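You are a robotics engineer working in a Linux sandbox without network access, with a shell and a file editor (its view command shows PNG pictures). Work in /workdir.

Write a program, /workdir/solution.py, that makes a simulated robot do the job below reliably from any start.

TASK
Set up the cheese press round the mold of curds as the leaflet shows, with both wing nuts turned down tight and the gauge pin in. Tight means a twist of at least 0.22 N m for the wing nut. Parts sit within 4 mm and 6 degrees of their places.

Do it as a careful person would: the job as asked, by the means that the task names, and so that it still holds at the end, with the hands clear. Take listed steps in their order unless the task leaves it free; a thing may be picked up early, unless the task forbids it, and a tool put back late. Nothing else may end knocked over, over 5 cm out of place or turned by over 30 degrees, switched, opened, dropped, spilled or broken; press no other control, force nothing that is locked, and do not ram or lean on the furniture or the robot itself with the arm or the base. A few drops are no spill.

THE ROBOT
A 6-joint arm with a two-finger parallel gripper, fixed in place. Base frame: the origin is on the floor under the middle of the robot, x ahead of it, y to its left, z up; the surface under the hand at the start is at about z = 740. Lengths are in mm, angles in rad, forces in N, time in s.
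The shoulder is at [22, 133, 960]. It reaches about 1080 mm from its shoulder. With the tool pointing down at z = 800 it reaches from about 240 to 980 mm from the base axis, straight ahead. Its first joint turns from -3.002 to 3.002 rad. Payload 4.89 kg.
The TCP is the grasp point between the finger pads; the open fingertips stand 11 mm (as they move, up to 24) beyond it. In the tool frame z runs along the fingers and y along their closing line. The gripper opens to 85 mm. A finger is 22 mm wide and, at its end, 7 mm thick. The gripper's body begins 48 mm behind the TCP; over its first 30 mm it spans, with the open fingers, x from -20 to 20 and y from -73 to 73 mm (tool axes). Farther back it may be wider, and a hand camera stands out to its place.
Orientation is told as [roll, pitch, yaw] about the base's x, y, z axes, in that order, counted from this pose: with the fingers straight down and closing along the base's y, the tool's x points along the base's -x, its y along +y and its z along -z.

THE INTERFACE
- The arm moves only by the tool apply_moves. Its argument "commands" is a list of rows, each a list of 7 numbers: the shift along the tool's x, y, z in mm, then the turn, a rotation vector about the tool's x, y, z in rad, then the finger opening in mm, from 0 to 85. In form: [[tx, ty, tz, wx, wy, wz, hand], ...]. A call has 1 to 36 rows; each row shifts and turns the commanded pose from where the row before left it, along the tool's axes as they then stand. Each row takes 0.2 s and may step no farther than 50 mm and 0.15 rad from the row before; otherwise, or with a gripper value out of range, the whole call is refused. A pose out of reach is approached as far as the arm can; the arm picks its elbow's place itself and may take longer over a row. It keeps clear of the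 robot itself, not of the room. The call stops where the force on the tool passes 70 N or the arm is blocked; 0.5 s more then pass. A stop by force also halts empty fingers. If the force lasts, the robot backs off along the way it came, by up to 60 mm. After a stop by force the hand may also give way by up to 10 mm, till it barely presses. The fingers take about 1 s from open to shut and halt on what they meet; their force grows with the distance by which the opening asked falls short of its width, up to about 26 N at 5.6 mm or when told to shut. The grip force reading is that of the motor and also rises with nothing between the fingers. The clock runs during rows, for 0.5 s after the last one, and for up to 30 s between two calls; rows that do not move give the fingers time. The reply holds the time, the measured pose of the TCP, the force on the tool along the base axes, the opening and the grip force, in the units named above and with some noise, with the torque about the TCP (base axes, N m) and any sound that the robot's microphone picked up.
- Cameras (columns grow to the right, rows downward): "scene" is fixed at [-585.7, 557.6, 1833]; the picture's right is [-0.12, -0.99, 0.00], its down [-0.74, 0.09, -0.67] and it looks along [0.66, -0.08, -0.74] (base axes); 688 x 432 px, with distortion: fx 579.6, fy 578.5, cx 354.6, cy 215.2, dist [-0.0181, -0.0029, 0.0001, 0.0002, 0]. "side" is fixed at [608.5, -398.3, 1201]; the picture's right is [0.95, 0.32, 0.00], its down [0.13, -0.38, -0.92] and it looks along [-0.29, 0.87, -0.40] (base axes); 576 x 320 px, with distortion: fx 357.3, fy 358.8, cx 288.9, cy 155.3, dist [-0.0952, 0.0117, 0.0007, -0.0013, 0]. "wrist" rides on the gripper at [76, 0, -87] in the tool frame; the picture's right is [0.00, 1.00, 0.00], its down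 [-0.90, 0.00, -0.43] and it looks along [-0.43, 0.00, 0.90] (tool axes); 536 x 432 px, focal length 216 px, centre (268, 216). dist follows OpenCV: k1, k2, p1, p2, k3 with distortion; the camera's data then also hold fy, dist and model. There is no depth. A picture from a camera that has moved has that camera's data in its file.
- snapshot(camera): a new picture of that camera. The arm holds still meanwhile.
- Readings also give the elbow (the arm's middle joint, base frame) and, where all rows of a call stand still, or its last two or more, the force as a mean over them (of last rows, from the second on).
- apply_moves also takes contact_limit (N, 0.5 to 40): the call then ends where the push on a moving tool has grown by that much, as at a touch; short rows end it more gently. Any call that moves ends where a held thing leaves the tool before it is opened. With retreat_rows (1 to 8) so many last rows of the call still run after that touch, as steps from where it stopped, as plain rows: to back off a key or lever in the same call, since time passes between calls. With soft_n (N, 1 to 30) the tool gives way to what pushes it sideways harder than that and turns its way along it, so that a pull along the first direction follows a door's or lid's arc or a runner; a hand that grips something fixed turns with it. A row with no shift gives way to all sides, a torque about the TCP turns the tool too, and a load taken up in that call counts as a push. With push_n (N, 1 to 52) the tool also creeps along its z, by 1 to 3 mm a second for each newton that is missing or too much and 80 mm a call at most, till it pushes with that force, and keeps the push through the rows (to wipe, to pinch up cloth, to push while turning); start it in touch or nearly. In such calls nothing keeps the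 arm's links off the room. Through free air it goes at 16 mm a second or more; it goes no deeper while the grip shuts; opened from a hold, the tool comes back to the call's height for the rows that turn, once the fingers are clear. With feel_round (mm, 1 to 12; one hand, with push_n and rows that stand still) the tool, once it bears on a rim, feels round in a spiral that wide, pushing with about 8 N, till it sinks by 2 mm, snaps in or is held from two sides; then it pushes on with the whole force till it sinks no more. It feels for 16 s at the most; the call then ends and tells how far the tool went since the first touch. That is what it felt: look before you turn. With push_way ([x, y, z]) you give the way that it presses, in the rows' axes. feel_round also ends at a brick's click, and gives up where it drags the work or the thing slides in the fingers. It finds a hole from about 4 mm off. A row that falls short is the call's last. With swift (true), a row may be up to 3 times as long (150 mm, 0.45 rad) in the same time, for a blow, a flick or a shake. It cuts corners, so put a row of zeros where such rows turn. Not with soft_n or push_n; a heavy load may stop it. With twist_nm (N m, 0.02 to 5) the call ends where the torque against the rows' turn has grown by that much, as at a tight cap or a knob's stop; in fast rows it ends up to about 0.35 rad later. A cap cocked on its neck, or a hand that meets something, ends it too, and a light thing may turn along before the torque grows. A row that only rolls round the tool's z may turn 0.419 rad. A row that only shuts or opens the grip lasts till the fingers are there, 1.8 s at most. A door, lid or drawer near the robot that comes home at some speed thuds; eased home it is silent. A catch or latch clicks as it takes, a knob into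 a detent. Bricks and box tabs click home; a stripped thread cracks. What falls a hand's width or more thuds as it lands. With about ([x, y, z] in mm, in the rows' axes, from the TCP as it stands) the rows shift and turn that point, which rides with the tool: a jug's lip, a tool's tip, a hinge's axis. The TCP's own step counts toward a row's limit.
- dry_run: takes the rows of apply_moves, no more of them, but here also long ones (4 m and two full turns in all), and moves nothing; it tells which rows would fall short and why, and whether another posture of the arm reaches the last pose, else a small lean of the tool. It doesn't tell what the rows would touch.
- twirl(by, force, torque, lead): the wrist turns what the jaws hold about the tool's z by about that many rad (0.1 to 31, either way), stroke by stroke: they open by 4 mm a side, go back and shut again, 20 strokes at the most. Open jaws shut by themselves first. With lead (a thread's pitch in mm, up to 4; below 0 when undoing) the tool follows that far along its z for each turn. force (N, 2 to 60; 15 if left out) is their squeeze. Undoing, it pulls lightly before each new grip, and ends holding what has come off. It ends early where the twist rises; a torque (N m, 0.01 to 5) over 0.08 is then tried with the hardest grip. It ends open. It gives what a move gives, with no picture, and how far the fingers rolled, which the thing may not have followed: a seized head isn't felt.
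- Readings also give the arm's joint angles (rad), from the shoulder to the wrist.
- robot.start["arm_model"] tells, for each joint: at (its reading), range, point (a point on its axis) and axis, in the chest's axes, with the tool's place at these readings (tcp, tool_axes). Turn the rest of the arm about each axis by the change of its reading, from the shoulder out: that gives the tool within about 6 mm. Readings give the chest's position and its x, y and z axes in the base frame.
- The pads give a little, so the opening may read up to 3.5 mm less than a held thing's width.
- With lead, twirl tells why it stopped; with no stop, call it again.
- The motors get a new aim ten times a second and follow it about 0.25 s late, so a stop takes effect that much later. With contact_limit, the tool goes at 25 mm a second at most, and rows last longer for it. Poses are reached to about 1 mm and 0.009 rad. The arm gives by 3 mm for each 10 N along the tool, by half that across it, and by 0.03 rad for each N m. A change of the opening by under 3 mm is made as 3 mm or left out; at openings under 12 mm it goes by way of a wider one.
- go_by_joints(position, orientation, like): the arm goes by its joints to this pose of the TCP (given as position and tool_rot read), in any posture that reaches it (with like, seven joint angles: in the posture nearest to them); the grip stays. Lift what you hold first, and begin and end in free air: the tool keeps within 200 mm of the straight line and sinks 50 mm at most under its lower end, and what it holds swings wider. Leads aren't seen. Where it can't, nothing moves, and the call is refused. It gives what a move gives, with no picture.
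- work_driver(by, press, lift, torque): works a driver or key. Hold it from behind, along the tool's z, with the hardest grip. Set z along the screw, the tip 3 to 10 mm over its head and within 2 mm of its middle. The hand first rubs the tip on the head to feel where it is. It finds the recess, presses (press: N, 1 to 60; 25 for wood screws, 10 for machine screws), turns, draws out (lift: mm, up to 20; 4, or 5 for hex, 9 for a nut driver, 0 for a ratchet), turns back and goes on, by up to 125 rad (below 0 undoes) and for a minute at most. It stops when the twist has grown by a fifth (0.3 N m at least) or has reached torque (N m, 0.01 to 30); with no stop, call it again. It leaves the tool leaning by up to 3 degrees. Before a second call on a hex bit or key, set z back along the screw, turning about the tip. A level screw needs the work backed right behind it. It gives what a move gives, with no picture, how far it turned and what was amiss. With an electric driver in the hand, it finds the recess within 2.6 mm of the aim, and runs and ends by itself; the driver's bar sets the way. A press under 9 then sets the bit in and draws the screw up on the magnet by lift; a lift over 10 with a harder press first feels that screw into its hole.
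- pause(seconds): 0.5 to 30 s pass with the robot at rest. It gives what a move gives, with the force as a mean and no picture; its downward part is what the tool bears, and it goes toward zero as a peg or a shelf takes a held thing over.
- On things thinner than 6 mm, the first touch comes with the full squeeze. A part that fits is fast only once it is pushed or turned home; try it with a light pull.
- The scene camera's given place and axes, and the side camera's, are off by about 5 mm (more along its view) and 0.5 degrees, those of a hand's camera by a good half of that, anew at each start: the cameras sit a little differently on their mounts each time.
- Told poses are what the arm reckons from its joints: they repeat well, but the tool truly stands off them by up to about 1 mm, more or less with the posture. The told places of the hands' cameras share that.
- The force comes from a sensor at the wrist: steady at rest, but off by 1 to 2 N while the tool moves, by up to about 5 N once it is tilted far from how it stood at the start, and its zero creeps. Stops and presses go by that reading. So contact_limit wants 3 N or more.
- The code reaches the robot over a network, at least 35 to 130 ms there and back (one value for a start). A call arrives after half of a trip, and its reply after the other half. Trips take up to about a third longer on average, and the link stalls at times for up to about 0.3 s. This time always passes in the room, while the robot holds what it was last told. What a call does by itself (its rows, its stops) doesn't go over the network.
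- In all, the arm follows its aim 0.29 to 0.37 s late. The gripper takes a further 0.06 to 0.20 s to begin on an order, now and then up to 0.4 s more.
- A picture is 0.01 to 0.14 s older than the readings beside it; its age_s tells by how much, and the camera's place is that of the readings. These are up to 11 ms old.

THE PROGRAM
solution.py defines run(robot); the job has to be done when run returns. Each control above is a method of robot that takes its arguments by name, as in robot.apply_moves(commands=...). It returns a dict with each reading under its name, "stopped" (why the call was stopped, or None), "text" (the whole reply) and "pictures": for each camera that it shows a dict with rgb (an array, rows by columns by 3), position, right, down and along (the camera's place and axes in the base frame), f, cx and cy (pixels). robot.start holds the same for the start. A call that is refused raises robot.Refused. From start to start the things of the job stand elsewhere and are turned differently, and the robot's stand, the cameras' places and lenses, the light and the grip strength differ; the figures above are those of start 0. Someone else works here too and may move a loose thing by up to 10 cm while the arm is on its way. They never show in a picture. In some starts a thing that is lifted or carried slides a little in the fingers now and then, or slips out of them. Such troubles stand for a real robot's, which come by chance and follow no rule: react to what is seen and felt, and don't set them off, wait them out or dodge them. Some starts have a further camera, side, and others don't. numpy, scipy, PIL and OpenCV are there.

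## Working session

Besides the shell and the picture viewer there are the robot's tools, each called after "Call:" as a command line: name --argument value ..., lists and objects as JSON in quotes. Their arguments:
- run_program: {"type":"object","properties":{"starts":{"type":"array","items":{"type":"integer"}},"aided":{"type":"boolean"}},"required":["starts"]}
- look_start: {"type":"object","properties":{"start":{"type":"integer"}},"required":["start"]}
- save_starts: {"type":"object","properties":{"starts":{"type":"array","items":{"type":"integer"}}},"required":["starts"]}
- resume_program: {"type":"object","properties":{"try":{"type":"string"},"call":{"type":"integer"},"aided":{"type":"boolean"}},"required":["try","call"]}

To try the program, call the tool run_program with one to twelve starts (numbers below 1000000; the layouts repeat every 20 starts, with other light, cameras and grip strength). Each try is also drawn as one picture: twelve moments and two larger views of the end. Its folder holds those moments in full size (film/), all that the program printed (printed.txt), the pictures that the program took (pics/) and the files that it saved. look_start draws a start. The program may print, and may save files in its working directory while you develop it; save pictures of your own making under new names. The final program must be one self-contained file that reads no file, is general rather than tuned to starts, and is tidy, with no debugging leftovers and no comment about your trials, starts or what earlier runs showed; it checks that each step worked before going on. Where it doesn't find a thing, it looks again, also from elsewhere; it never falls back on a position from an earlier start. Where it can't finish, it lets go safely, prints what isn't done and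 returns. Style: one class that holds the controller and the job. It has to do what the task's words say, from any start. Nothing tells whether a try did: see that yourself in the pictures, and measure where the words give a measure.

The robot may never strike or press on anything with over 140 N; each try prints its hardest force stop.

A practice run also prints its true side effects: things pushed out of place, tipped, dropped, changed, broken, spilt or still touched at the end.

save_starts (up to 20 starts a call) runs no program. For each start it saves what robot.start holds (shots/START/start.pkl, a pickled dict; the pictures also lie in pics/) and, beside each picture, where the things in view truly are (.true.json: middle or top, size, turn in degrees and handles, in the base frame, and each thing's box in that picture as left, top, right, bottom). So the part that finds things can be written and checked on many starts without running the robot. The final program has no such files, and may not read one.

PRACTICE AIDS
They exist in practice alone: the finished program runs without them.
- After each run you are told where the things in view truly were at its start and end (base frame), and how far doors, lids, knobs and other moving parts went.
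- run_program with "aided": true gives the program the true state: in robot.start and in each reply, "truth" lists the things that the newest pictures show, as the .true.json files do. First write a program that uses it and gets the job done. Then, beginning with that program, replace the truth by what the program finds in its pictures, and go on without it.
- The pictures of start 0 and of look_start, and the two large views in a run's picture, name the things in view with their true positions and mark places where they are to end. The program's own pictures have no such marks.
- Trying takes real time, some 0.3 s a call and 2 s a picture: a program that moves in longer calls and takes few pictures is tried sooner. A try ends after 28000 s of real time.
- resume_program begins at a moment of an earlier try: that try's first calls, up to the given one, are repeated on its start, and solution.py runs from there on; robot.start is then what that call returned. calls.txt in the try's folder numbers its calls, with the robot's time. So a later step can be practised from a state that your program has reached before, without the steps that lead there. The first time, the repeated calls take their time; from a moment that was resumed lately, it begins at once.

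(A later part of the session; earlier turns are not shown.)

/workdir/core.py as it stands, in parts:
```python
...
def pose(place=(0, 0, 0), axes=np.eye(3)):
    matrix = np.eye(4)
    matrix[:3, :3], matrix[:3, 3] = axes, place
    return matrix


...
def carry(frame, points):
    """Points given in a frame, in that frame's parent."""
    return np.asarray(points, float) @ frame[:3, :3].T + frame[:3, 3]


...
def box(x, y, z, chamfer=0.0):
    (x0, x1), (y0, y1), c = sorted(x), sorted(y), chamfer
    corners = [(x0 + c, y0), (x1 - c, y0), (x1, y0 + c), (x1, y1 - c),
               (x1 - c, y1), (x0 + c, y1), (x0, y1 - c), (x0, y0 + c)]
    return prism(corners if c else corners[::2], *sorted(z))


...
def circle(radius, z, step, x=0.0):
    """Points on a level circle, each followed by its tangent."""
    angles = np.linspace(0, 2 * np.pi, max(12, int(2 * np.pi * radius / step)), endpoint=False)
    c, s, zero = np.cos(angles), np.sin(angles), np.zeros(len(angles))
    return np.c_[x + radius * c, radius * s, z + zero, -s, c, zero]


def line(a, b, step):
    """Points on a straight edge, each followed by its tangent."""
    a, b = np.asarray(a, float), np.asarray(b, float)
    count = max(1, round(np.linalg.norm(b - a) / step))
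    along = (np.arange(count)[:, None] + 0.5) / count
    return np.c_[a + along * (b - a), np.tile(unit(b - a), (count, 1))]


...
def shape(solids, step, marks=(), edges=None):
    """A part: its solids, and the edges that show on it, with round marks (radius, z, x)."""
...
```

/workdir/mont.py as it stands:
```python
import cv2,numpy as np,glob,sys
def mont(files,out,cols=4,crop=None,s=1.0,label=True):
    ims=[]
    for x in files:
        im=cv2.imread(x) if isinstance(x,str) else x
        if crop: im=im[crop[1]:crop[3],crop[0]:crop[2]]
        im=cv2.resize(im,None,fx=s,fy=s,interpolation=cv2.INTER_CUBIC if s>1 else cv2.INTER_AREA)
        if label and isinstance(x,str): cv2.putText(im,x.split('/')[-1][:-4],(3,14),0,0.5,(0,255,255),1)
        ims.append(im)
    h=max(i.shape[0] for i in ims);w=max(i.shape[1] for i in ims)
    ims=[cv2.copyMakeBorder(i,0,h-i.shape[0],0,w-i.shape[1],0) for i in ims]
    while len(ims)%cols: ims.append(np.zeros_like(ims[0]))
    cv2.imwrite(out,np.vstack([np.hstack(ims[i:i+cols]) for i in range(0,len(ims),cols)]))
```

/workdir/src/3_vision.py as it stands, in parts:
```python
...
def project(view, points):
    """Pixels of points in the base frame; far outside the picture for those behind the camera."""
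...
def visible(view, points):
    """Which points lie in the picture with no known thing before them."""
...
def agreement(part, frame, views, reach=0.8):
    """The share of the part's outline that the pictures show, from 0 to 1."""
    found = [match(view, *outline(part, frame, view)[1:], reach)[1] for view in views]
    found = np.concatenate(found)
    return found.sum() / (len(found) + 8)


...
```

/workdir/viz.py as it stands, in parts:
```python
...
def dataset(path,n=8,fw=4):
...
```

View /workdir/pics/a.png

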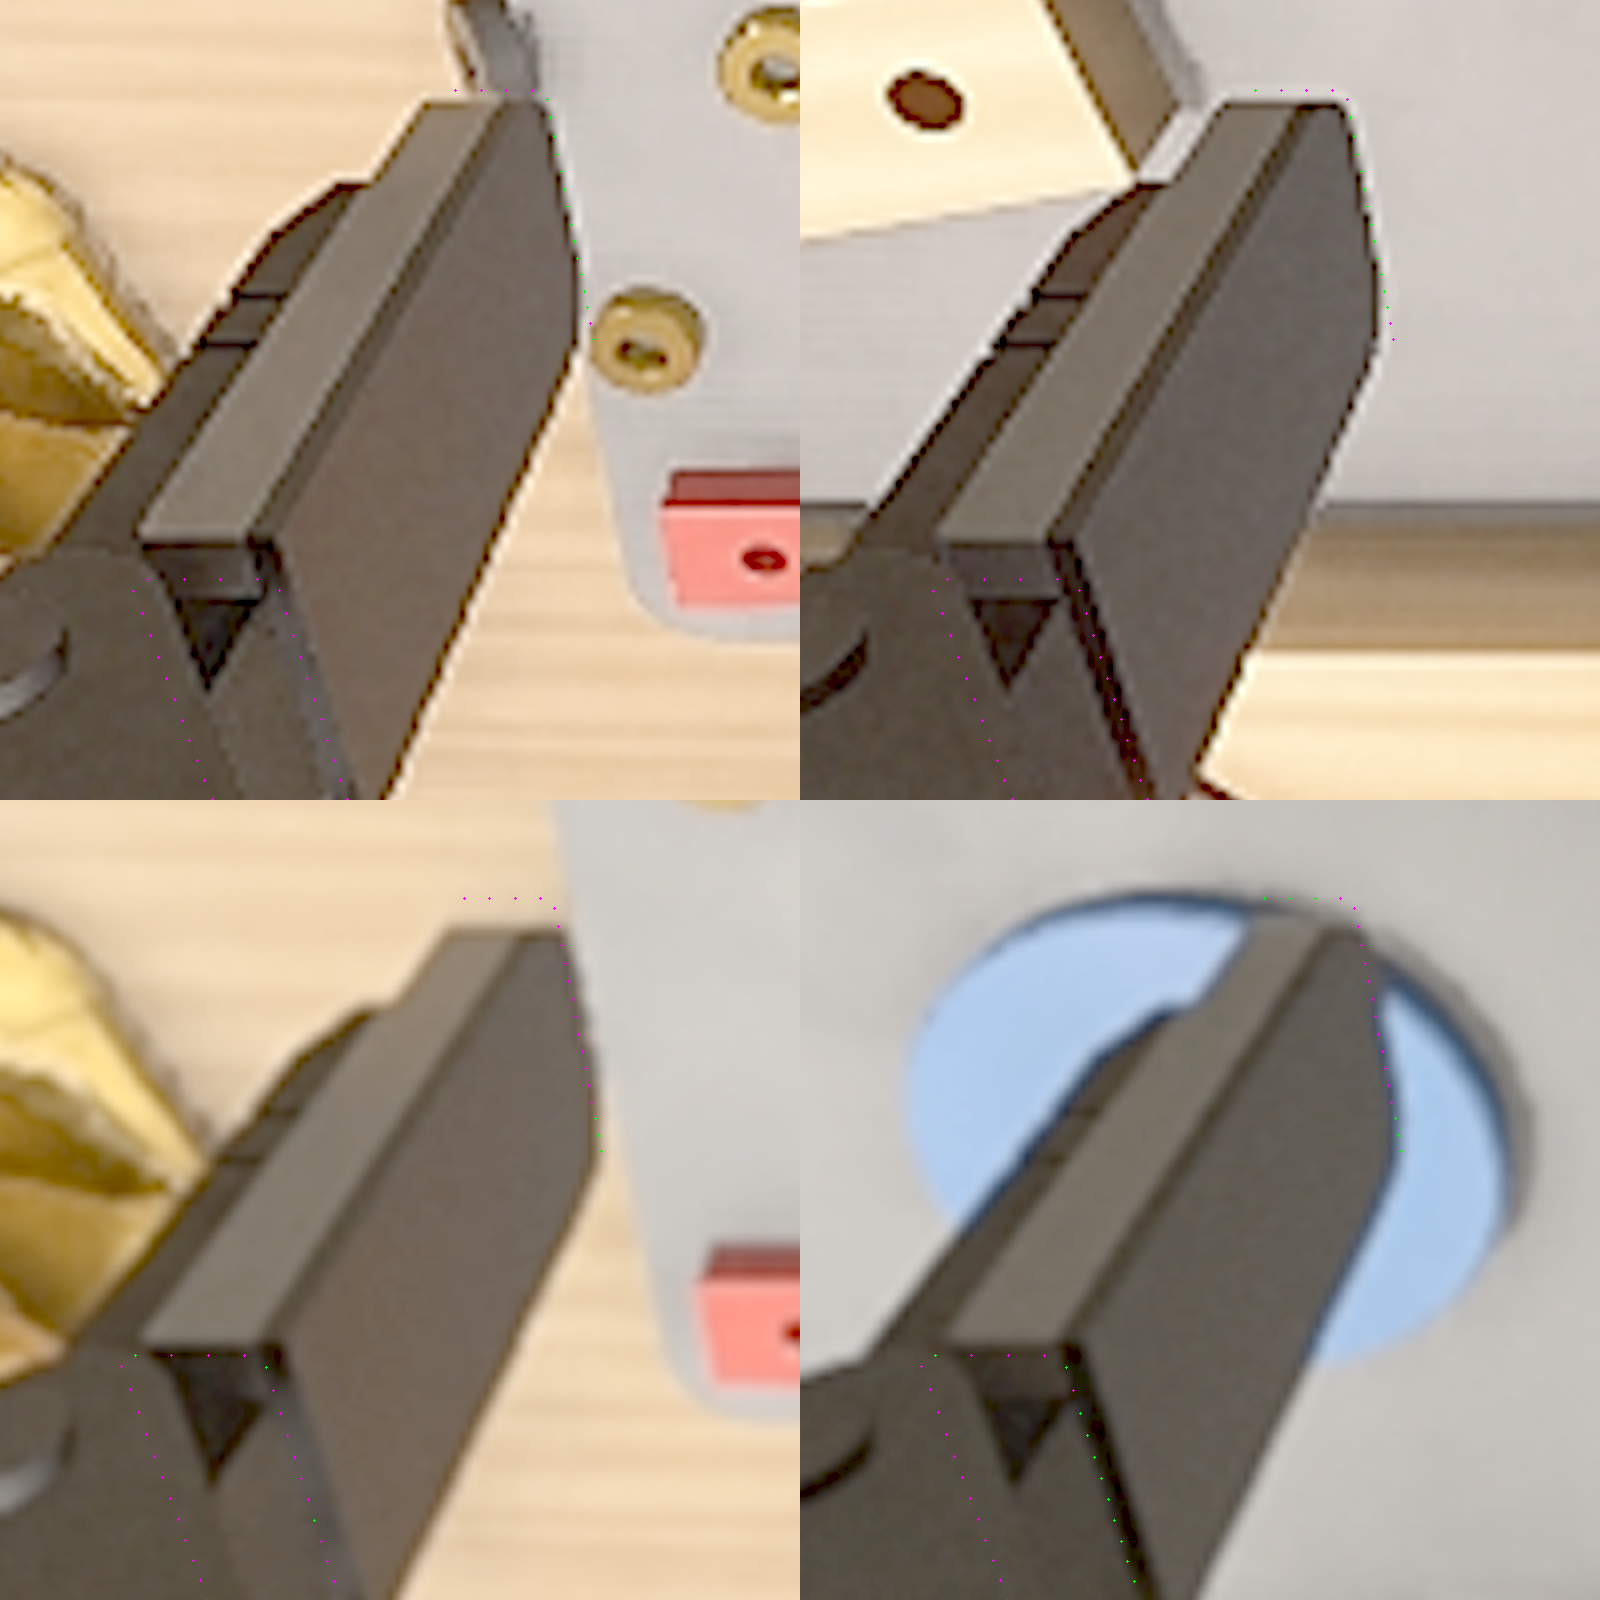

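```bash
cd /workdir; cat >> viz.py <<'E'
def top(v,frame,xr,yr,res=1.0):
    Xg,Yg=np.meshgrid(np.arange(*xr,res),np.arange(yr[1],yr[0],-res))
    P=carry(frame,np.stack([Xg,Yg,0*Xg],-1)); uv=project(v,P).astype(np.float32)
    im=cv2.remap(np.asarray(v.picture['rgb'])[:,:,::-1].copy(),uv[...,0],uv[...,1],cv2.INTER_CUBIC)
    m=visible(v,P.reshape(-1,3)).reshape(Xg.shape)
    return im,m,np.linalg.norm(P-v.camera[:3,3],axis=-1)
E
python3 - <<'E'
from viz import *
d=dataset('runs/006_start1',12,0)
B=[t for t in d['things'] if t.kind=='base'][0].pose
F=pose([B[0,3],B[1,3],751],B[:3,:3])
out=None
for v in d['views'][4:12]:
    im,m,dist=top(v,F,(-600,620),(-400,330),0.8);dist[~m]=1e9
    if out is None: out,best=im,dist
    else: k=dist<best;out[k]=im[k];best[k]=dist[k]
for x in range(-600,620,50):
    for y in range(-400,330,50): cv2.circle(out,(int((x+600)/.8),int((330-y)/.8)),3 if x%100==0==y%100 else 1,(0,255,0),-1)
cv2.imwrite('pics/a.png',out)
for cx,cy,hx,hy in ((-30,-60,400,160),):
    part=shape([box((-hx,hx),(-hy,hy),(-12,0),10)],6)
    for ax,rng in((0,range(-470,-380)),(0,range(330,420)),(1,range(-260,-180)),(1,range(70,140))):
        sc=[]
        for a in rng:
            e=line((a,-180,0),(a,60,0),5) if ax==0 else line((-350,a,0),(300,a,0),5)
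            sc.append(agreement(SimpleNamespace(solids=[],edges=e,step=5),F,d['views'][4:12]))
        print(ax,rng[np.argmax(sc)],max(sc))
E
```

```text
0 -419 0.31652058819057244
0 419 0.7017287287073201
1 -196 0.6991099053801781
1 124 0.8400158236197025
```

View /workdir/pics/a.png

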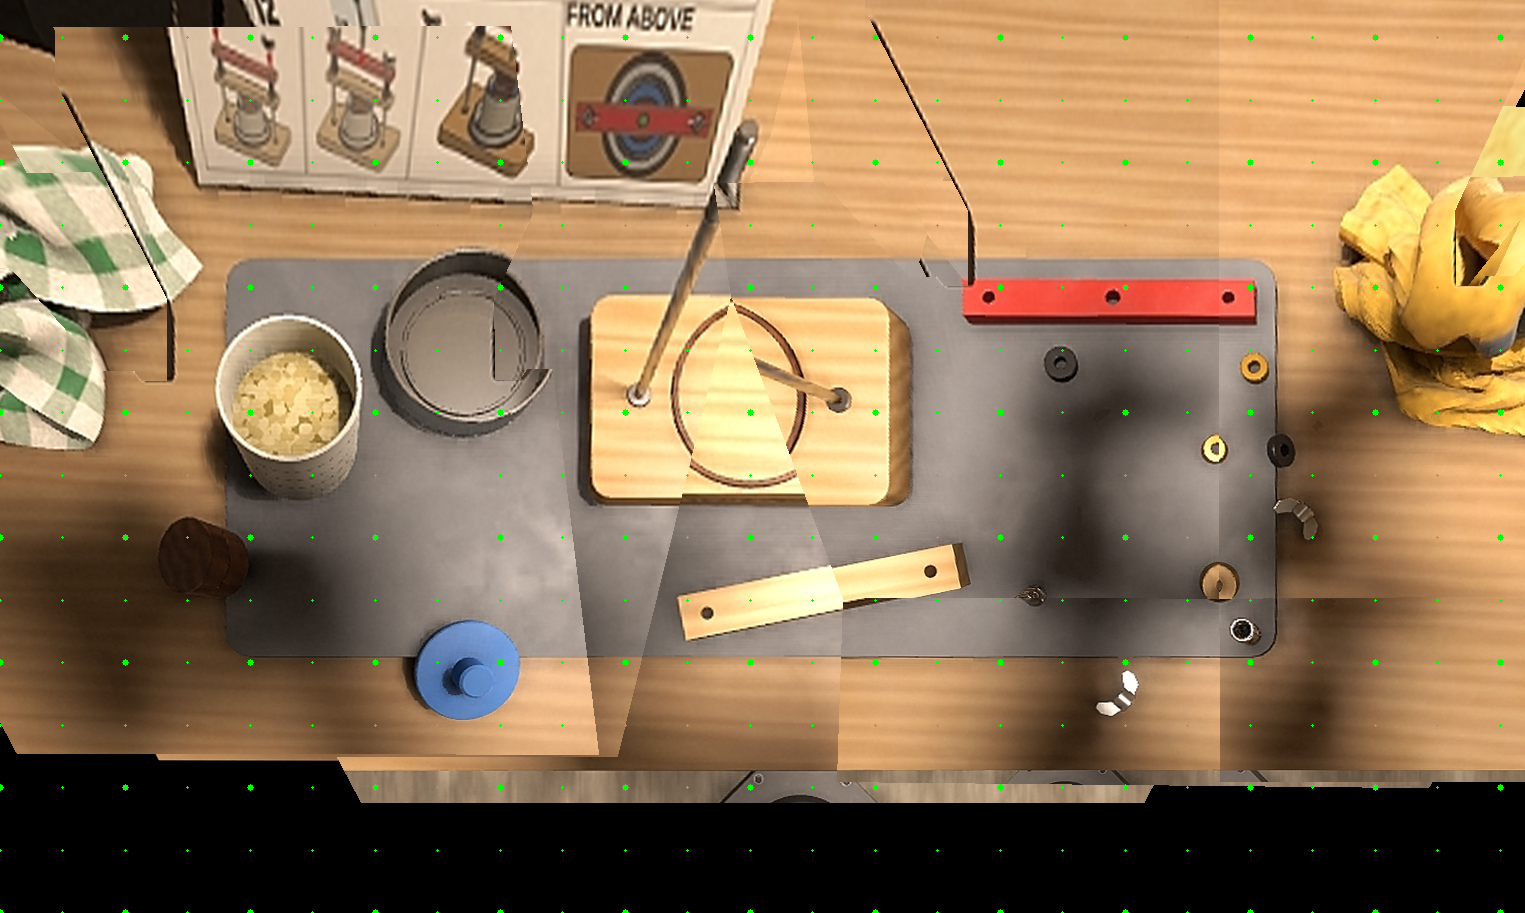

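```bash
cd /workdir && ls && wc -l src/*.py *.py
```

```text
__pycache__
build.py
cal.py
collect.py
core.py
dev.py
geo.py
mont.py
ortho.py
pics
runs
shots
solution.py
src
start0
tool_list.py
viz.py
   174 src/1_geometry.py
    51 src/2_parts.py
   211 src/3_vision.py
    57 src/4_arm.py
   151 src/5_control.py
     6 build.py
    44 cal.py
    24 collect.py
   643 core.py
    35 dev.py
    26 geo.py
    13 mont.py
    18 ortho.py
   658 solution.py
    13 tool_list.py
    50 viz.py
  2174 total
```

```bash
cd /workdir && cat src/1_geometry.py src/2_parts.py
```

```text
"""Sets up a cheese press round a mold of curds, step by step as its leaflet shows.

Every part is known by its shape and found by fitting that shape to the edges in the hand
camera's pictures. Lengths are in mm, angles in rad, and poses are 4 x 4 matrices.
"""
from types import SimpleNamespace

import cv2
import numpy as np
from scipy.optimize import least_squares
from scipy.spatial import cKDTree
from scipy.spatial.transform import Rotation

X, Y, Z = np.eye(3)
DOWN = np.diag([-1.0, 1.0, -1.0])       # the tool's axes at zero roll, pitch and yaw


# ---------------------------------------------------------------------------- geometry

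def unit(vector):
    vector = np.asarray(vector, float)
    return vector / (np.linalg.norm(vector, axis=-1, keepdims=True) + 1e-12)


def turn(vector):
    """The rotation matrix of a rotation vector."""
    return cv2.Rodrigues(np.asarray(vector, float))[0]


def rotvec(matrix):
    return Rotation.from_matrix(matrix[:3, :3]).as_rotvec()


def pose(place=(0, 0, 0), axes=np.eye(3)):
    matrix = np.eye(4)
    matrix[:3, :3], matrix[:3, 3] = axes, place
    return matrix


def inverse(frame):
    return pose(-frame[:3, :3].T @ frame[:3, 3], frame[:3, :3].T)


def carry(frame, points):
    """Points given in a frame, in that frame's parent."""
    return np.asarray(points, float) @ frame[:3, :3].T + frame[:3, 3]


def shifted(frame, by):
    return pose(frame[:3, 3] + by, frame[:3, :3])


def heading(vector):
    return np.arctan2(vector[1], vector[0])


def bearing(angle):
    """The level direction at this angle from x."""
    return np.array([np.cos(angle), np.sin(angle), 0.0])


def angle_between(a, b):
    return np.arccos(np.clip(unit(a) @ unit(b), -1, 1))


def swing(a, b):
    """The smallest rotation that takes direction a to direction b."""
    axis = np.cross(a, b)
    if np.linalg.norm(axis) < 1e-9:
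        axis = np.cross(a, unit([0.6, 0.7, 0.1]))
    return turn(unit(axis) * angle_between(a, b))


def flat_distance(a, b):
    return np.hypot(a[0] - b[0], a[1] - b[1])


def tube(inner, outer, low, high, x=0.0):
    """An upright tube, or with inner = 0 a cylinder."""
    return SimpleNamespace(inner=inner, outer=outer, low=low, high=high, x=x, planes=None)


def prism(polygon, low, high, axes=np.eye(3)):
    """A convex polygon (corners anticlockwise) drawn out along the third of the axes."""
    corners = np.array(polygon, float)
    sides = np.roll(corners, -1, axis=0) - corners
    normals = unit(np.c_[sides[:, 1], -sides[:, 0], np.zeros(len(sides))])
    reach = np.r_[(normals[:, :2] * corners).sum(1), high, -low]
    return SimpleNamespace(corners=corners, low=low, high=high, axes=axes, reach=reach,
                           planes=np.r_[normals, [Z, -Z]] @ axes.T)


def box(x, y, z, chamfer=0.0):
    (x0, x1), (y0, y1), c = sorted(x), sorted(y), chamfer
    corners = [(x0 + c, y0), (x1 - c, y0), (x1, y0 + c), (x1, y1 - c),
               (x1 - c, y1), (x0 + c, y1), (x0, y1 - c), (x0, y0 + c)]
    return prism(corners if c else corners[::2], *sorted(z))


def hidden(solids, points, eye, skin=0.25):
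    """Which of the points the solids hide from the eye."""
    sight = eye - points + 1e-9
    covered = np.zeros(len(points), bool)
    for solid in solids:
        if solid.planes is None:
            ends = (np.array([[solid.low + skin], [solid.high - skin]]) - points[:, 2]) / sight[:, 2]
            enter, leave = np.clip(np.sort(ends, axis=0), 0, 1)
            start, step = points[:, :2] - (solid.x, 0), sight[:, :2]
            nearest = np.clip(-(start * step).sum(1) / (step * step).sum(1), enter, leave)
            near, a, b = (np.hypot(*(start + t[:, None] * step).T) for t in (nearest, enter, leave))
            covered |= ((enter < leave) & (near < solid.outer - skin)
                        & (np.maximum(a, b) > solid.inner + skin))
        else:
            rate = sight @ solid.planes.T
            cut = (solid.reach - skin - points @ solid.planes.T) / rate
            covered |= np.where(rate < 0, cut, 0).max(1) < np.where(rate > 0, cut, 1).min(1)
    return covered


def distance_to(solids, points):
    """About how far each point lies outside the solids; below zero inside them."""
    nearest = np.full(len(points), np.inf)
    for solid in solids:
        if solid.planes is None:
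            radius = np.hypot(points[:, 0] - solid.x, points[:, 1])
            gaps = np.c_[radius - solid.outer, solid.inner - radius if solid.inner else -radius - 99,
                         points[:, 2] - solid.high, solid.low - points[:, 2]]
        else:
            gaps = points @ solid.planes.T - solid.reach
        nearest = np.minimum(nearest, gaps.max(1))
    return nearest


def circle(radius, z, step, x=0.0):
    """Points on a level circle, each followed by its tangent."""
    angles = np.linspace(0, 2 * np.pi, max(12, int(2 * np.pi * radius / step)), endpoint=False)
    c, s, zero = np.cos(angles), np.sin(angles), np.zeros(len(angles))
    return np.c_[x + radius * c, radius * s, z + zero, -s, c, zero]


def line(a, b, step):
    """Points on a straight edge, each followed by its tangent."""
    a, b = np.asarray(a, float), np.asarray(b, float)
    count = max(1, round(np.linalg.norm(b - a) / step))
    along = (np.arange(count)[:, None] + 0.5) / count
    return np.c_[a + along * (b - a), np.tile(unit(b - a), (count, 1))]


def rims(solid, step, levels=None):
    """The edges round a solid's two end faces, or round its cuts at other levels."""
    levels = (solid.low, solid.high) if levels is None else levels
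    if solid.planes is None:
        return np.vstack([circle(r, z, step, solid.x)
                          for r in (solid.inner, solid.outer) if r for z in levels])
    return np.vstack([line(solid.axes @ (*a, z), solid.axes @ (*b, z), step) for z in levels
                      for a, b in zip(solid.corners, np.roll(solid.corners, -1, axis=0))])


def skin_points(solids, step):
    """Points spread over the solids' sides."""
    return np.vstack([rims(s, step, np.linspace(s.low, s.high, 2 + int((s.high - s.low) / step)))
                      for s in solids])[:, :3]


def shape(solids, step, marks=(), edges=None):
    """A part: its solids, and the edges that show on it, with round marks (radius, z, x)."""
    edges = [rims(solid, step) for solid in solids] if edges is None else edges
    edges = np.vstack(edges + [circle(r, z, min(step, 2.0) if r < 10 else step, x) for r, z, x in marks])
    edges = edges[distance_to(solids, edges[:, :3]) > -0.2]
    skin = skin_points(solids, 5.0)
    return SimpleNamespace(solids=solids, edges=edges, step=step, skin=skin,
                           radius=np.linalg.norm(skin, axis=1).max())


# ---------------------------------------------------------------------------- the parts and the hand

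ROD_X, ROD_TOP, BOARD = 95.0, 176.0, 26.0     # the base's origin is the middle of its top face
MAT = 12.0                                    # the mat's thickness


def wing(side):
    corners = [(7.5, -7.7), (17, -4.5), (21, 3), (19.7, 9.8), (15.7, 10.3), (7.5, 1.0)]
    return prism(corners, -1.5, 1.5, np.c_[side * X, Z, -side * Y])


PARTS = {
    "base": shape([box((-130, 130), (-75, 75), (-BOARD, 0), 9), tube(66.3, 71.7, 0, 3)]
                  + [tube(0, 4, 0, ROD_TOP - 1, x) for x in (-ROD_X, ROD_X)], 5.0,
                  [(r, z, x) for x in (-ROD_X, ROD_X) for r, z in ((8, 2), (3, ROD_TOP))]),
    "dish": shape([tube(62, 65, -11, 11), tube(0, 63, -11, -8), tube(46, 49, -9, -5)], 4.0),
    "mold": shape([tube(42, 45, -32.5, 32.5), tube(0, 42, -32.5, 7)], 3.0),
    "follower": shape([tube(0, 40.8, -14.5, -6.5), tube(0, 12.5, -6.5, 14)], 2.5),
    "pusher": shape([tube(0, 27, -18, 18.5)], 2.5),
    "press bar": shape([box((-115, 115), (-17, 17), (-8, 8))], 4.0, [(4.6, 8, x) for x in (-ROD_X, ROD_X)]),
    "seat": shape([tube(4.8, 12.8, -4, 4)], 1.5),
    "spring": shape([tube(6, 8.5, -16, 16)], 1.5),
    "top bar": shape([box((-115, 115), (-14, 14), (-6, 6))], 4.0, [(4.6, 6, -ROD_X), (5.5, 6, 0), (4.6, 6, ROD_X)]),
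    "collar": shape([tube(4.8, 10.8, -4, 4)], 1.5),
    "nut": shape([tube(4, 8.3, -10.5, 1.5), wing(1), wing(-1)], 1.5),
    "pin": shape([tube(0, 4.2, -40, 28), tube(0, 9, 28, 38.5)], 2.0, [(7.3, 40, 0)]),
    "stand": shape([tube(5.5, 16.5, -7, 7)], 2.0),
}


def fingertip(opening):
    """How far the fingertips stand beyond the TCP at this opening."""
    return np.sqrt(57.1 ** 2 - (opening / 2 - 5) ** 2) - 32.5


def hand(opening):
    """The solids of the hand, in the tool frame."""
    tip, half = fingertip(opening), opening / 2
    solids = [box((-20, 20), (-43, 43), (-98, -48)), tube(0, 40, -200, -97),
              box((38, 99), (-14, 14), (-124, -82)), box((-54, -28), (-16, 16), (-117, -80))]
    for side in (1, -1):
        solids += [box((-11, 11), (side * half, side * (half + 7)), (tip - 38, tip)),
                   box((-12, 12), (side * (half + 5), side * (half + 14)), (tip - 38, tip - 5)),
                   box((-19, 19), (side * half, side * (half + 33)), (-50, tip - 36)),
                   box((-19, 19), (side * 10, side * max(66, half + 33)), (-92, -48))]
    return solids


PADS = shape([box((-11, 11), (side * 42.65, side * 49.3), (-26.5, 11)) for side in (1, -1)], 1.5)
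```

```bash
cd /workdir && cat src/3_vision.py src/4_arm.py
```

```text
# ---------------------------------------------------------------------------- vision

FREE = (30, 30, 30, 1, 1, 1)              # slacks for fitting: any pose nearby,
LEVEL = (30, 30, 30, 0.004, 0.004, 1)     # or one that keeps its lean


def find_edges(rgb):
    """Places, normals' angles and weights of a picture's sharp edges; soft shadows are left out."""
    fine, wide = cv2.GaussianBlur(rgb, (0, 0), 0.6), cv2.GaussianBlur(rgb, (0, 0), 2.5)
    gx, gy, wx, wy = (cv2.Scharr(im, -1, dx, 1 - dx, scale=1 / 32) for im in (fine, wide) for dx in (1, 0))
    xx, yy, xy = (gx * gx).mean(2), (gy * gy).mean(2), (gx * gy).mean(2)
    angle = 0.5 * np.arctan2(2 * xy, xx - yy)
    size = np.sqrt(0.5 * (xx + yy + np.hypot(xx - yy, 2 * xy)))
    c, s = np.cos(angle), np.sin(angle)
    slope = np.sqrt(((wx * c[..., None] + wy * s[..., None]) ** 2).mean(2))
    rows, cols = np.indices(size.shape, np.float32)
    ahead, behind = (cv2.remap(size, cols + k * c, rows + k * s, cv2.INTER_CUBIC) for k in (1, -1))
    floor = np.percentile(size[:250], 25)
    strength = (size - slope - 0.5 * floor) / (wide.mean(2) + 25)
    keep = (size >= ahead) & (size > behind) & (strength > 0.005)
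    offset = 0.5 * (ahead - behind)[keep] / (2 * size - ahead - behind)[keep]
    places = np.c_[cols[keep] + offset * c[keep], rows[keep] + offset * s[keep]]
    return places, angle[keep], np.clip(strength[keep] / 0.025, 0, 1)


def make_view(picture, camera, blockers=()):
    """A picture made ready for fitting; blockers are (solids, pose) of things in the way."""
    rgb = np.asarray(picture["rgb"], np.float32)
    places, angles, weights = find_edges(rgb)
    doubled = np.c_[np.cos(2 * angles), np.sin(2 * angles)]
    field = np.zeros((*rgb.shape[:2], 2), np.float32)
    cols, rows = np.clip(places.round().astype(int), 0, (rgb.shape[1] - 1, rgb.shape[0] - 1)).T
    field[rows, cols] = doubled * weights[:, None]
    return SimpleNamespace(
        rgb=cv2.GaussianBlur(rgb, (0, 0), 0.8), camera=camera, blockers=list(blockers), picture=picture,
        focal=np.array([picture["f"], picture.get("fy", picture["f"])]), dist=picture.get("dist"),
        centre=np.array([picture["cx"], picture["cy"]]) - 0.5, size=np.array(rgb.shape[1::-1]),
        places=places, doubled=doubled, weights=weights, field=field, blurred={},
        tree=cKDTree(np.c_[places, 2.0 * doubled]))


def told_camera(picture):
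    return pose(picture["position"], np.c_[picture["right"], picture["down"], picture["along"]])


def project(view, points):
    """Pixels of points in the base frame; far outside the picture for those behind the camera."""
    local = (points - view.camera[:3, 3]) @ view.camera[:3, :3]
    flat = local[..., :2] / np.maximum(local[..., 2:], 1e-3)
    if view.dist is not None:
        r2 = np.minimum((flat * flat).sum(-1, keepdims=True), 1.5)
        flat = flat * (1 + view.dist[0] * r2 + view.dist[1] * r2 * r2)
    return flat * view.focal + view.centre


def in_picture(view, pixels, margin=3):
    return ((pixels > margin) & (pixels < view.size - 1 - margin)).all(-1)


def visible(view, points):
    """Which points lie in the picture with no known thing before them."""
    seen = in_picture(view, project(view, points))
    for solids, frame in view.blockers:
        back = inverse(frame)
        seen[seen] = ~hidden(solids, carry(back, points[seen]), carry(back, view.camera[:3, 3]))
    return seen


def look_up(image, pixels):
    """The image's values at the nearest pixels."""
    cols = np.clip(pixels[..., 0] + 0.5, 0, image.shape[1] - 1).astype(np.intp)
    rows = np.clip(pixels[..., 1] + 0.5, 0, image.shape[0] - 1).astype(np.intp)
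    return image[rows, cols]


def edge_field(view, blur):
    """Near edges, a vector of up to unit length at twice the angle of their normal."""
    if blur not in view.blurred:
        field = cv2.GaussianBlur(view.field, (0, 0), blur) * np.float32(2.6 * blur)
        view.blurred[blur] = field / np.maximum(1, np.linalg.norm(field, axis=2, keepdims=True))
    return view.blurred[blur]


def outline(part, frame, view):
    """The part's edges that this view should show: points, pixels and normals in the picture."""
    eye = carry(inverse(frame), view.camera[:3, 3])
    edges = [part.edges]
    for solid in part.solids:
        if solid.planes is None and solid.high - solid.low > 5:
            ratio = solid.outer / flat_distance(eye, (solid.x, 0))
            for side in (1, -1) if ratio < 0.9 else ():
                angle = heading(eye - solid.x * X) + side * np.arccos(ratio)
                foot = solid.x * X + solid.outer * bearing(angle)
                edges.append(line(foot + solid.low * Z, foot + solid.high * Z, part.step))
    edges = np.vstack(edges)
    edges = edges[~hidden(part.solids, edges[:, :3], eye)]
    points = carry(frame, edges[:, :3])
    pixels = project(view, points)
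    along = project(view, points + 0.1 * edges[:, 3:] @ frame[:3, :3].T) - pixels
    length = np.linalg.norm(along, axis=1) * np.linalg.norm(points - view.camera[:3, 3], axis=1)
    keep = visible(view, points) & (length > 0.03 * view.focal[0])
    return points[keep], pixels[keep], unit(along[keep, ::-1] * (-1, 1))


def double_angle(normals):
    return np.c_[normals[:, 0] ** 2 - normals[:, 1] ** 2, 2 * normals[:, 0] * normals[:, 1]]


def match(view, pixels, normals, reach):
    """For each point of an outline, how far off the nearest like edge is and how well it agrees."""
    doubled = double_angle(normals)
    _, index = view.tree.query(np.c_[pixels, 2.0 * doubled])
    offset = view.places[index] - pixels
    across = (offset * normals).sum(1)
    aside = np.maximum((offset * offset).sum(1) - across ** 2 - 0.6, 0)
    parallel = np.clip((view.doubled[index] * doubled).sum(1), 0, 1) ** 2
    return across, view.weights[index] * parallel * np.exp(-0.5 * (across ** 2 + 0.5 * aside) / reach ** 2)


def agreement(part, frame, views, reach=0.8):
    """The share of the part's outline that the pictures show, from 0 to 1."""
    found = [match(view, *outline(part, frame, view)[1:], reach)[1] for view in views]
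    found = np.concatenate(found)
    return found.sum() / (len(found) + 8)


def equations(view, frame, points, normals, reach):
    """Weighted rates of an outline's pixels by its part's shift and turn, and how far they are off."""
    pixels = project(view, points)
    across, weight = match(view, pixels, normals, reach)
    rate = 10 * np.stack([((project(view, points + 0.1 * step) - pixels) * normals).sum(1)
                          for step in np.eye(3)], axis=1)
    root = np.sqrt(weight)
    return np.c_[rate, np.cross(points - frame[:3, 3], rate)] * root[:, None], across * root


def nudged(frame, step):
    return pose(frame[:3, 3] + step[:3], turn(step[3:]) @ frame[:3, :3])


def fit(part, frame, views, slack=FREE, axes=np.eye(3), reaches=(2.5, 1.7, 1.2, 0.9, 0.7)):
    """Moves a pose until the part's outline lies on the edges.

    slack tells how far the pose may well be off, along and about the given axes.
    """
    spread = np.kron(np.eye(2), axes)
    stiffness = spread @ np.diag(1 / np.square(slack)) @ spread.T
    first = frame
    for reach in reaches:
        outlines, seen_at = [(view, *outline(part, frame, view)) for view in views], frame
        for _ in range(2):
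            normal = stiffness + np.diag([0.02, 0.02, 0.02, 4, 4, 4])
            pull = stiffness @ np.r_[first[:3, 3] - frame[:3, 3], rotvec(first @ inverse(frame))]
            for view, points, _, normals in outlines:
                rate, off = equations(view, frame, carry(frame @ inverse(seen_at), points), normals, reach)
                normal, pull = normal + rate.T @ rate, pull + rate.T @ off
            frame = nudged(frame, np.linalg.solve(normal, pull))
    return frame


def sweep(part, frame, views, shifts, blur, count=60):
    """A rough agreement of the part with the pictures, for each of many shifts of its pose."""
    total, weight = np.zeros(len(shifts)), 0.0
    for view in views:
        points, _, normals = outline(part, frame, view)
        if len(points) >= 8:
            pick = np.linspace(0, len(points) - 1, min(count, len(points))).astype(int)
            field = look_up(edge_field(view, blur), project(view, points[pick] + shifts[:, None]))
            total += (field * double_angle(normals[pick])).sum(2).mean(1) * len(points)
            weight += len(points)
    return total / (weight + 8)


def grid(reach, step):
    """Level shifts within a circle."""
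    x, y = np.mgrid[-(reach // step):reach // step + 1, -(reach // step):reach // step + 1] * step
    inside = np.hypot(x, y) <= reach
    return np.c_[x[inside], y[inside], np.zeros(inside.sum())]


def calibrate(views, things, finger_weight=4.0):
    """How the hand camera truly sits against its told pose.

    Fits that error together with the poses of the things and the fingertips in the pictures.
    """
    error, size = np.eye(4), 6 + 6 * len(things)
    for reach in np.repeat((4, 3, 2, 1.4, 1, 0.7), 3):
        normal, pull = np.diag(np.tile([0.02, 0.02, 0.02, 100, 100, 100], size // 6)), np.zeros(size)
        for view in views:
            bare = SimpleNamespace(**{**vars(view), "blockers": []})
            sights = [(view, thing.part, thing.pose, 6 + 6 * i) for i, thing in enumerate(things)]
            for seen_in, part, frame, column in sights + [(bare, PADS, view.tool, None)]:
                points, _, normals = outline(part, frame, seen_in)
                rate, off = equations(view, frame, points, normals, reach)
                axes, lever = view.camera[:3, :3], frame[:3, 3] - view.camera[:3, 3]
                row = np.zeros((len(off), size))
                row[:, :6] = -np.c_[rate[:, :3] @ axes, (rate[:, 3:] + np.cross(lever, rate[:, :3])) @ axes]
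                if column is not None:
                    row[:, column:column + 6] = rate
                weight = finger_weight if column is None else 1.0
                normal, pull = normal + weight * row.T @ row, pull + weight * row.T @ off
        step = np.linalg.solve(normal, pull).reshape(-1, 6)
        change = nudged(np.eye(4), step[0])
        error = error @ change
        for view in views:
            view.camera = view.camera @ change
        for thing, own in zip(things, step[1:]):
            thing.pose = nudged(thing.pose, own)
    return error


# ---------------------------------------------------------------------------- the arm

def arm_pose(arm, joints):
    """The tool's pose at these joint angles, with a point on each joint's axis and the axes."""
    frame, points, axes = arm.chest, [], []
    for point, axis, change in zip(arm.points, arm.axes, joints - arm.at):
        points.append(carry(frame, point))
        axes.append(frame[:3, :3] @ axis)
        rotation = turn(axis * change)
        frame = frame @ pose(point - rotation @ point, rotation)
    return frame @ arm.tool, np.array(points), np.array(axes)


def arm_joints(arm, tool, near):
    """Joint angles close to the given ones that bring the tool to a pose, or None."""
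    joints = np.array(near, float)
    for _ in range(30):
        reached, points, axes = arm_pose(arm, joints)
        rotation = cv2.Rodrigues(tool[:3, :3] @ reached[:3, :3].T)[0].ravel()
        miss = np.r_[(tool[:3, 3] - reached[:3, 3]) / 400, rotation]
        if abs(miss).max() < 1e-3:
            return joints
        rates = np.c_[np.cross(axes, reached[:3, 3] - points) / 400, axes].T
        step = np.linalg.solve(rates.T @ rates + 1e-4 * np.eye(6), rates.T @ miss)
        joints += step / max(1, abs(step).max() / 0.4)
    return None


def arm_balls(arm, joints):
    """Middles and radii of balls that cover the forearm and the wrist."""
    _, points, axes = arm_pose(arm, joints)
    links = [(points[2], points[3] - 120 * axes[2], 42), (points[3] + 160 * axes[3], points[4], 46),
             (points[4], points[5] - 100 * axes[5], 46), (points[5] - 140 * axes[5], points[5], 46)]
    along = np.linspace(0, 1, 9)[:, None]
    return (np.vstack([a + along * (b - a) for a, b, _ in links]),
            np.repeat([radius for _, _, radius in links], len(along)))


def tool_axes(yaw, pitch=0.0, roll=0.0):
    return turn(yaw * Z) @ turn(pitch * Y) @ turn(roll * X) @ DOWN


def poses_between(start, goal, step=40.0, long_way=False):
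    """Poses along a straight move, in steps that one row may take."""
    lean = rotvec(swing(start[:3, 2], goal[:3, 2]))
    twist = rotvec((turn(lean) @ start[:3, :3]).T @ goal[:3, :3])[2]
    twist -= 2 * np.pi * np.sign(twist) * long_way
    shift = goal[:3, 3] - start[:3, 3]
    count = int(np.ceil(max(np.linalg.norm(shift) / step, np.hypot(np.linalg.norm(lean), twist) / 0.14, 1)))
    return [pose(start[:3, 3] + t * shift, turn(t * lean) @ start[:3, :3] @ turn(t * twist * Z))
            for t in np.arange(1, count + 1) / count]


class Setback(Exception):
    """A step went wrong."""
```

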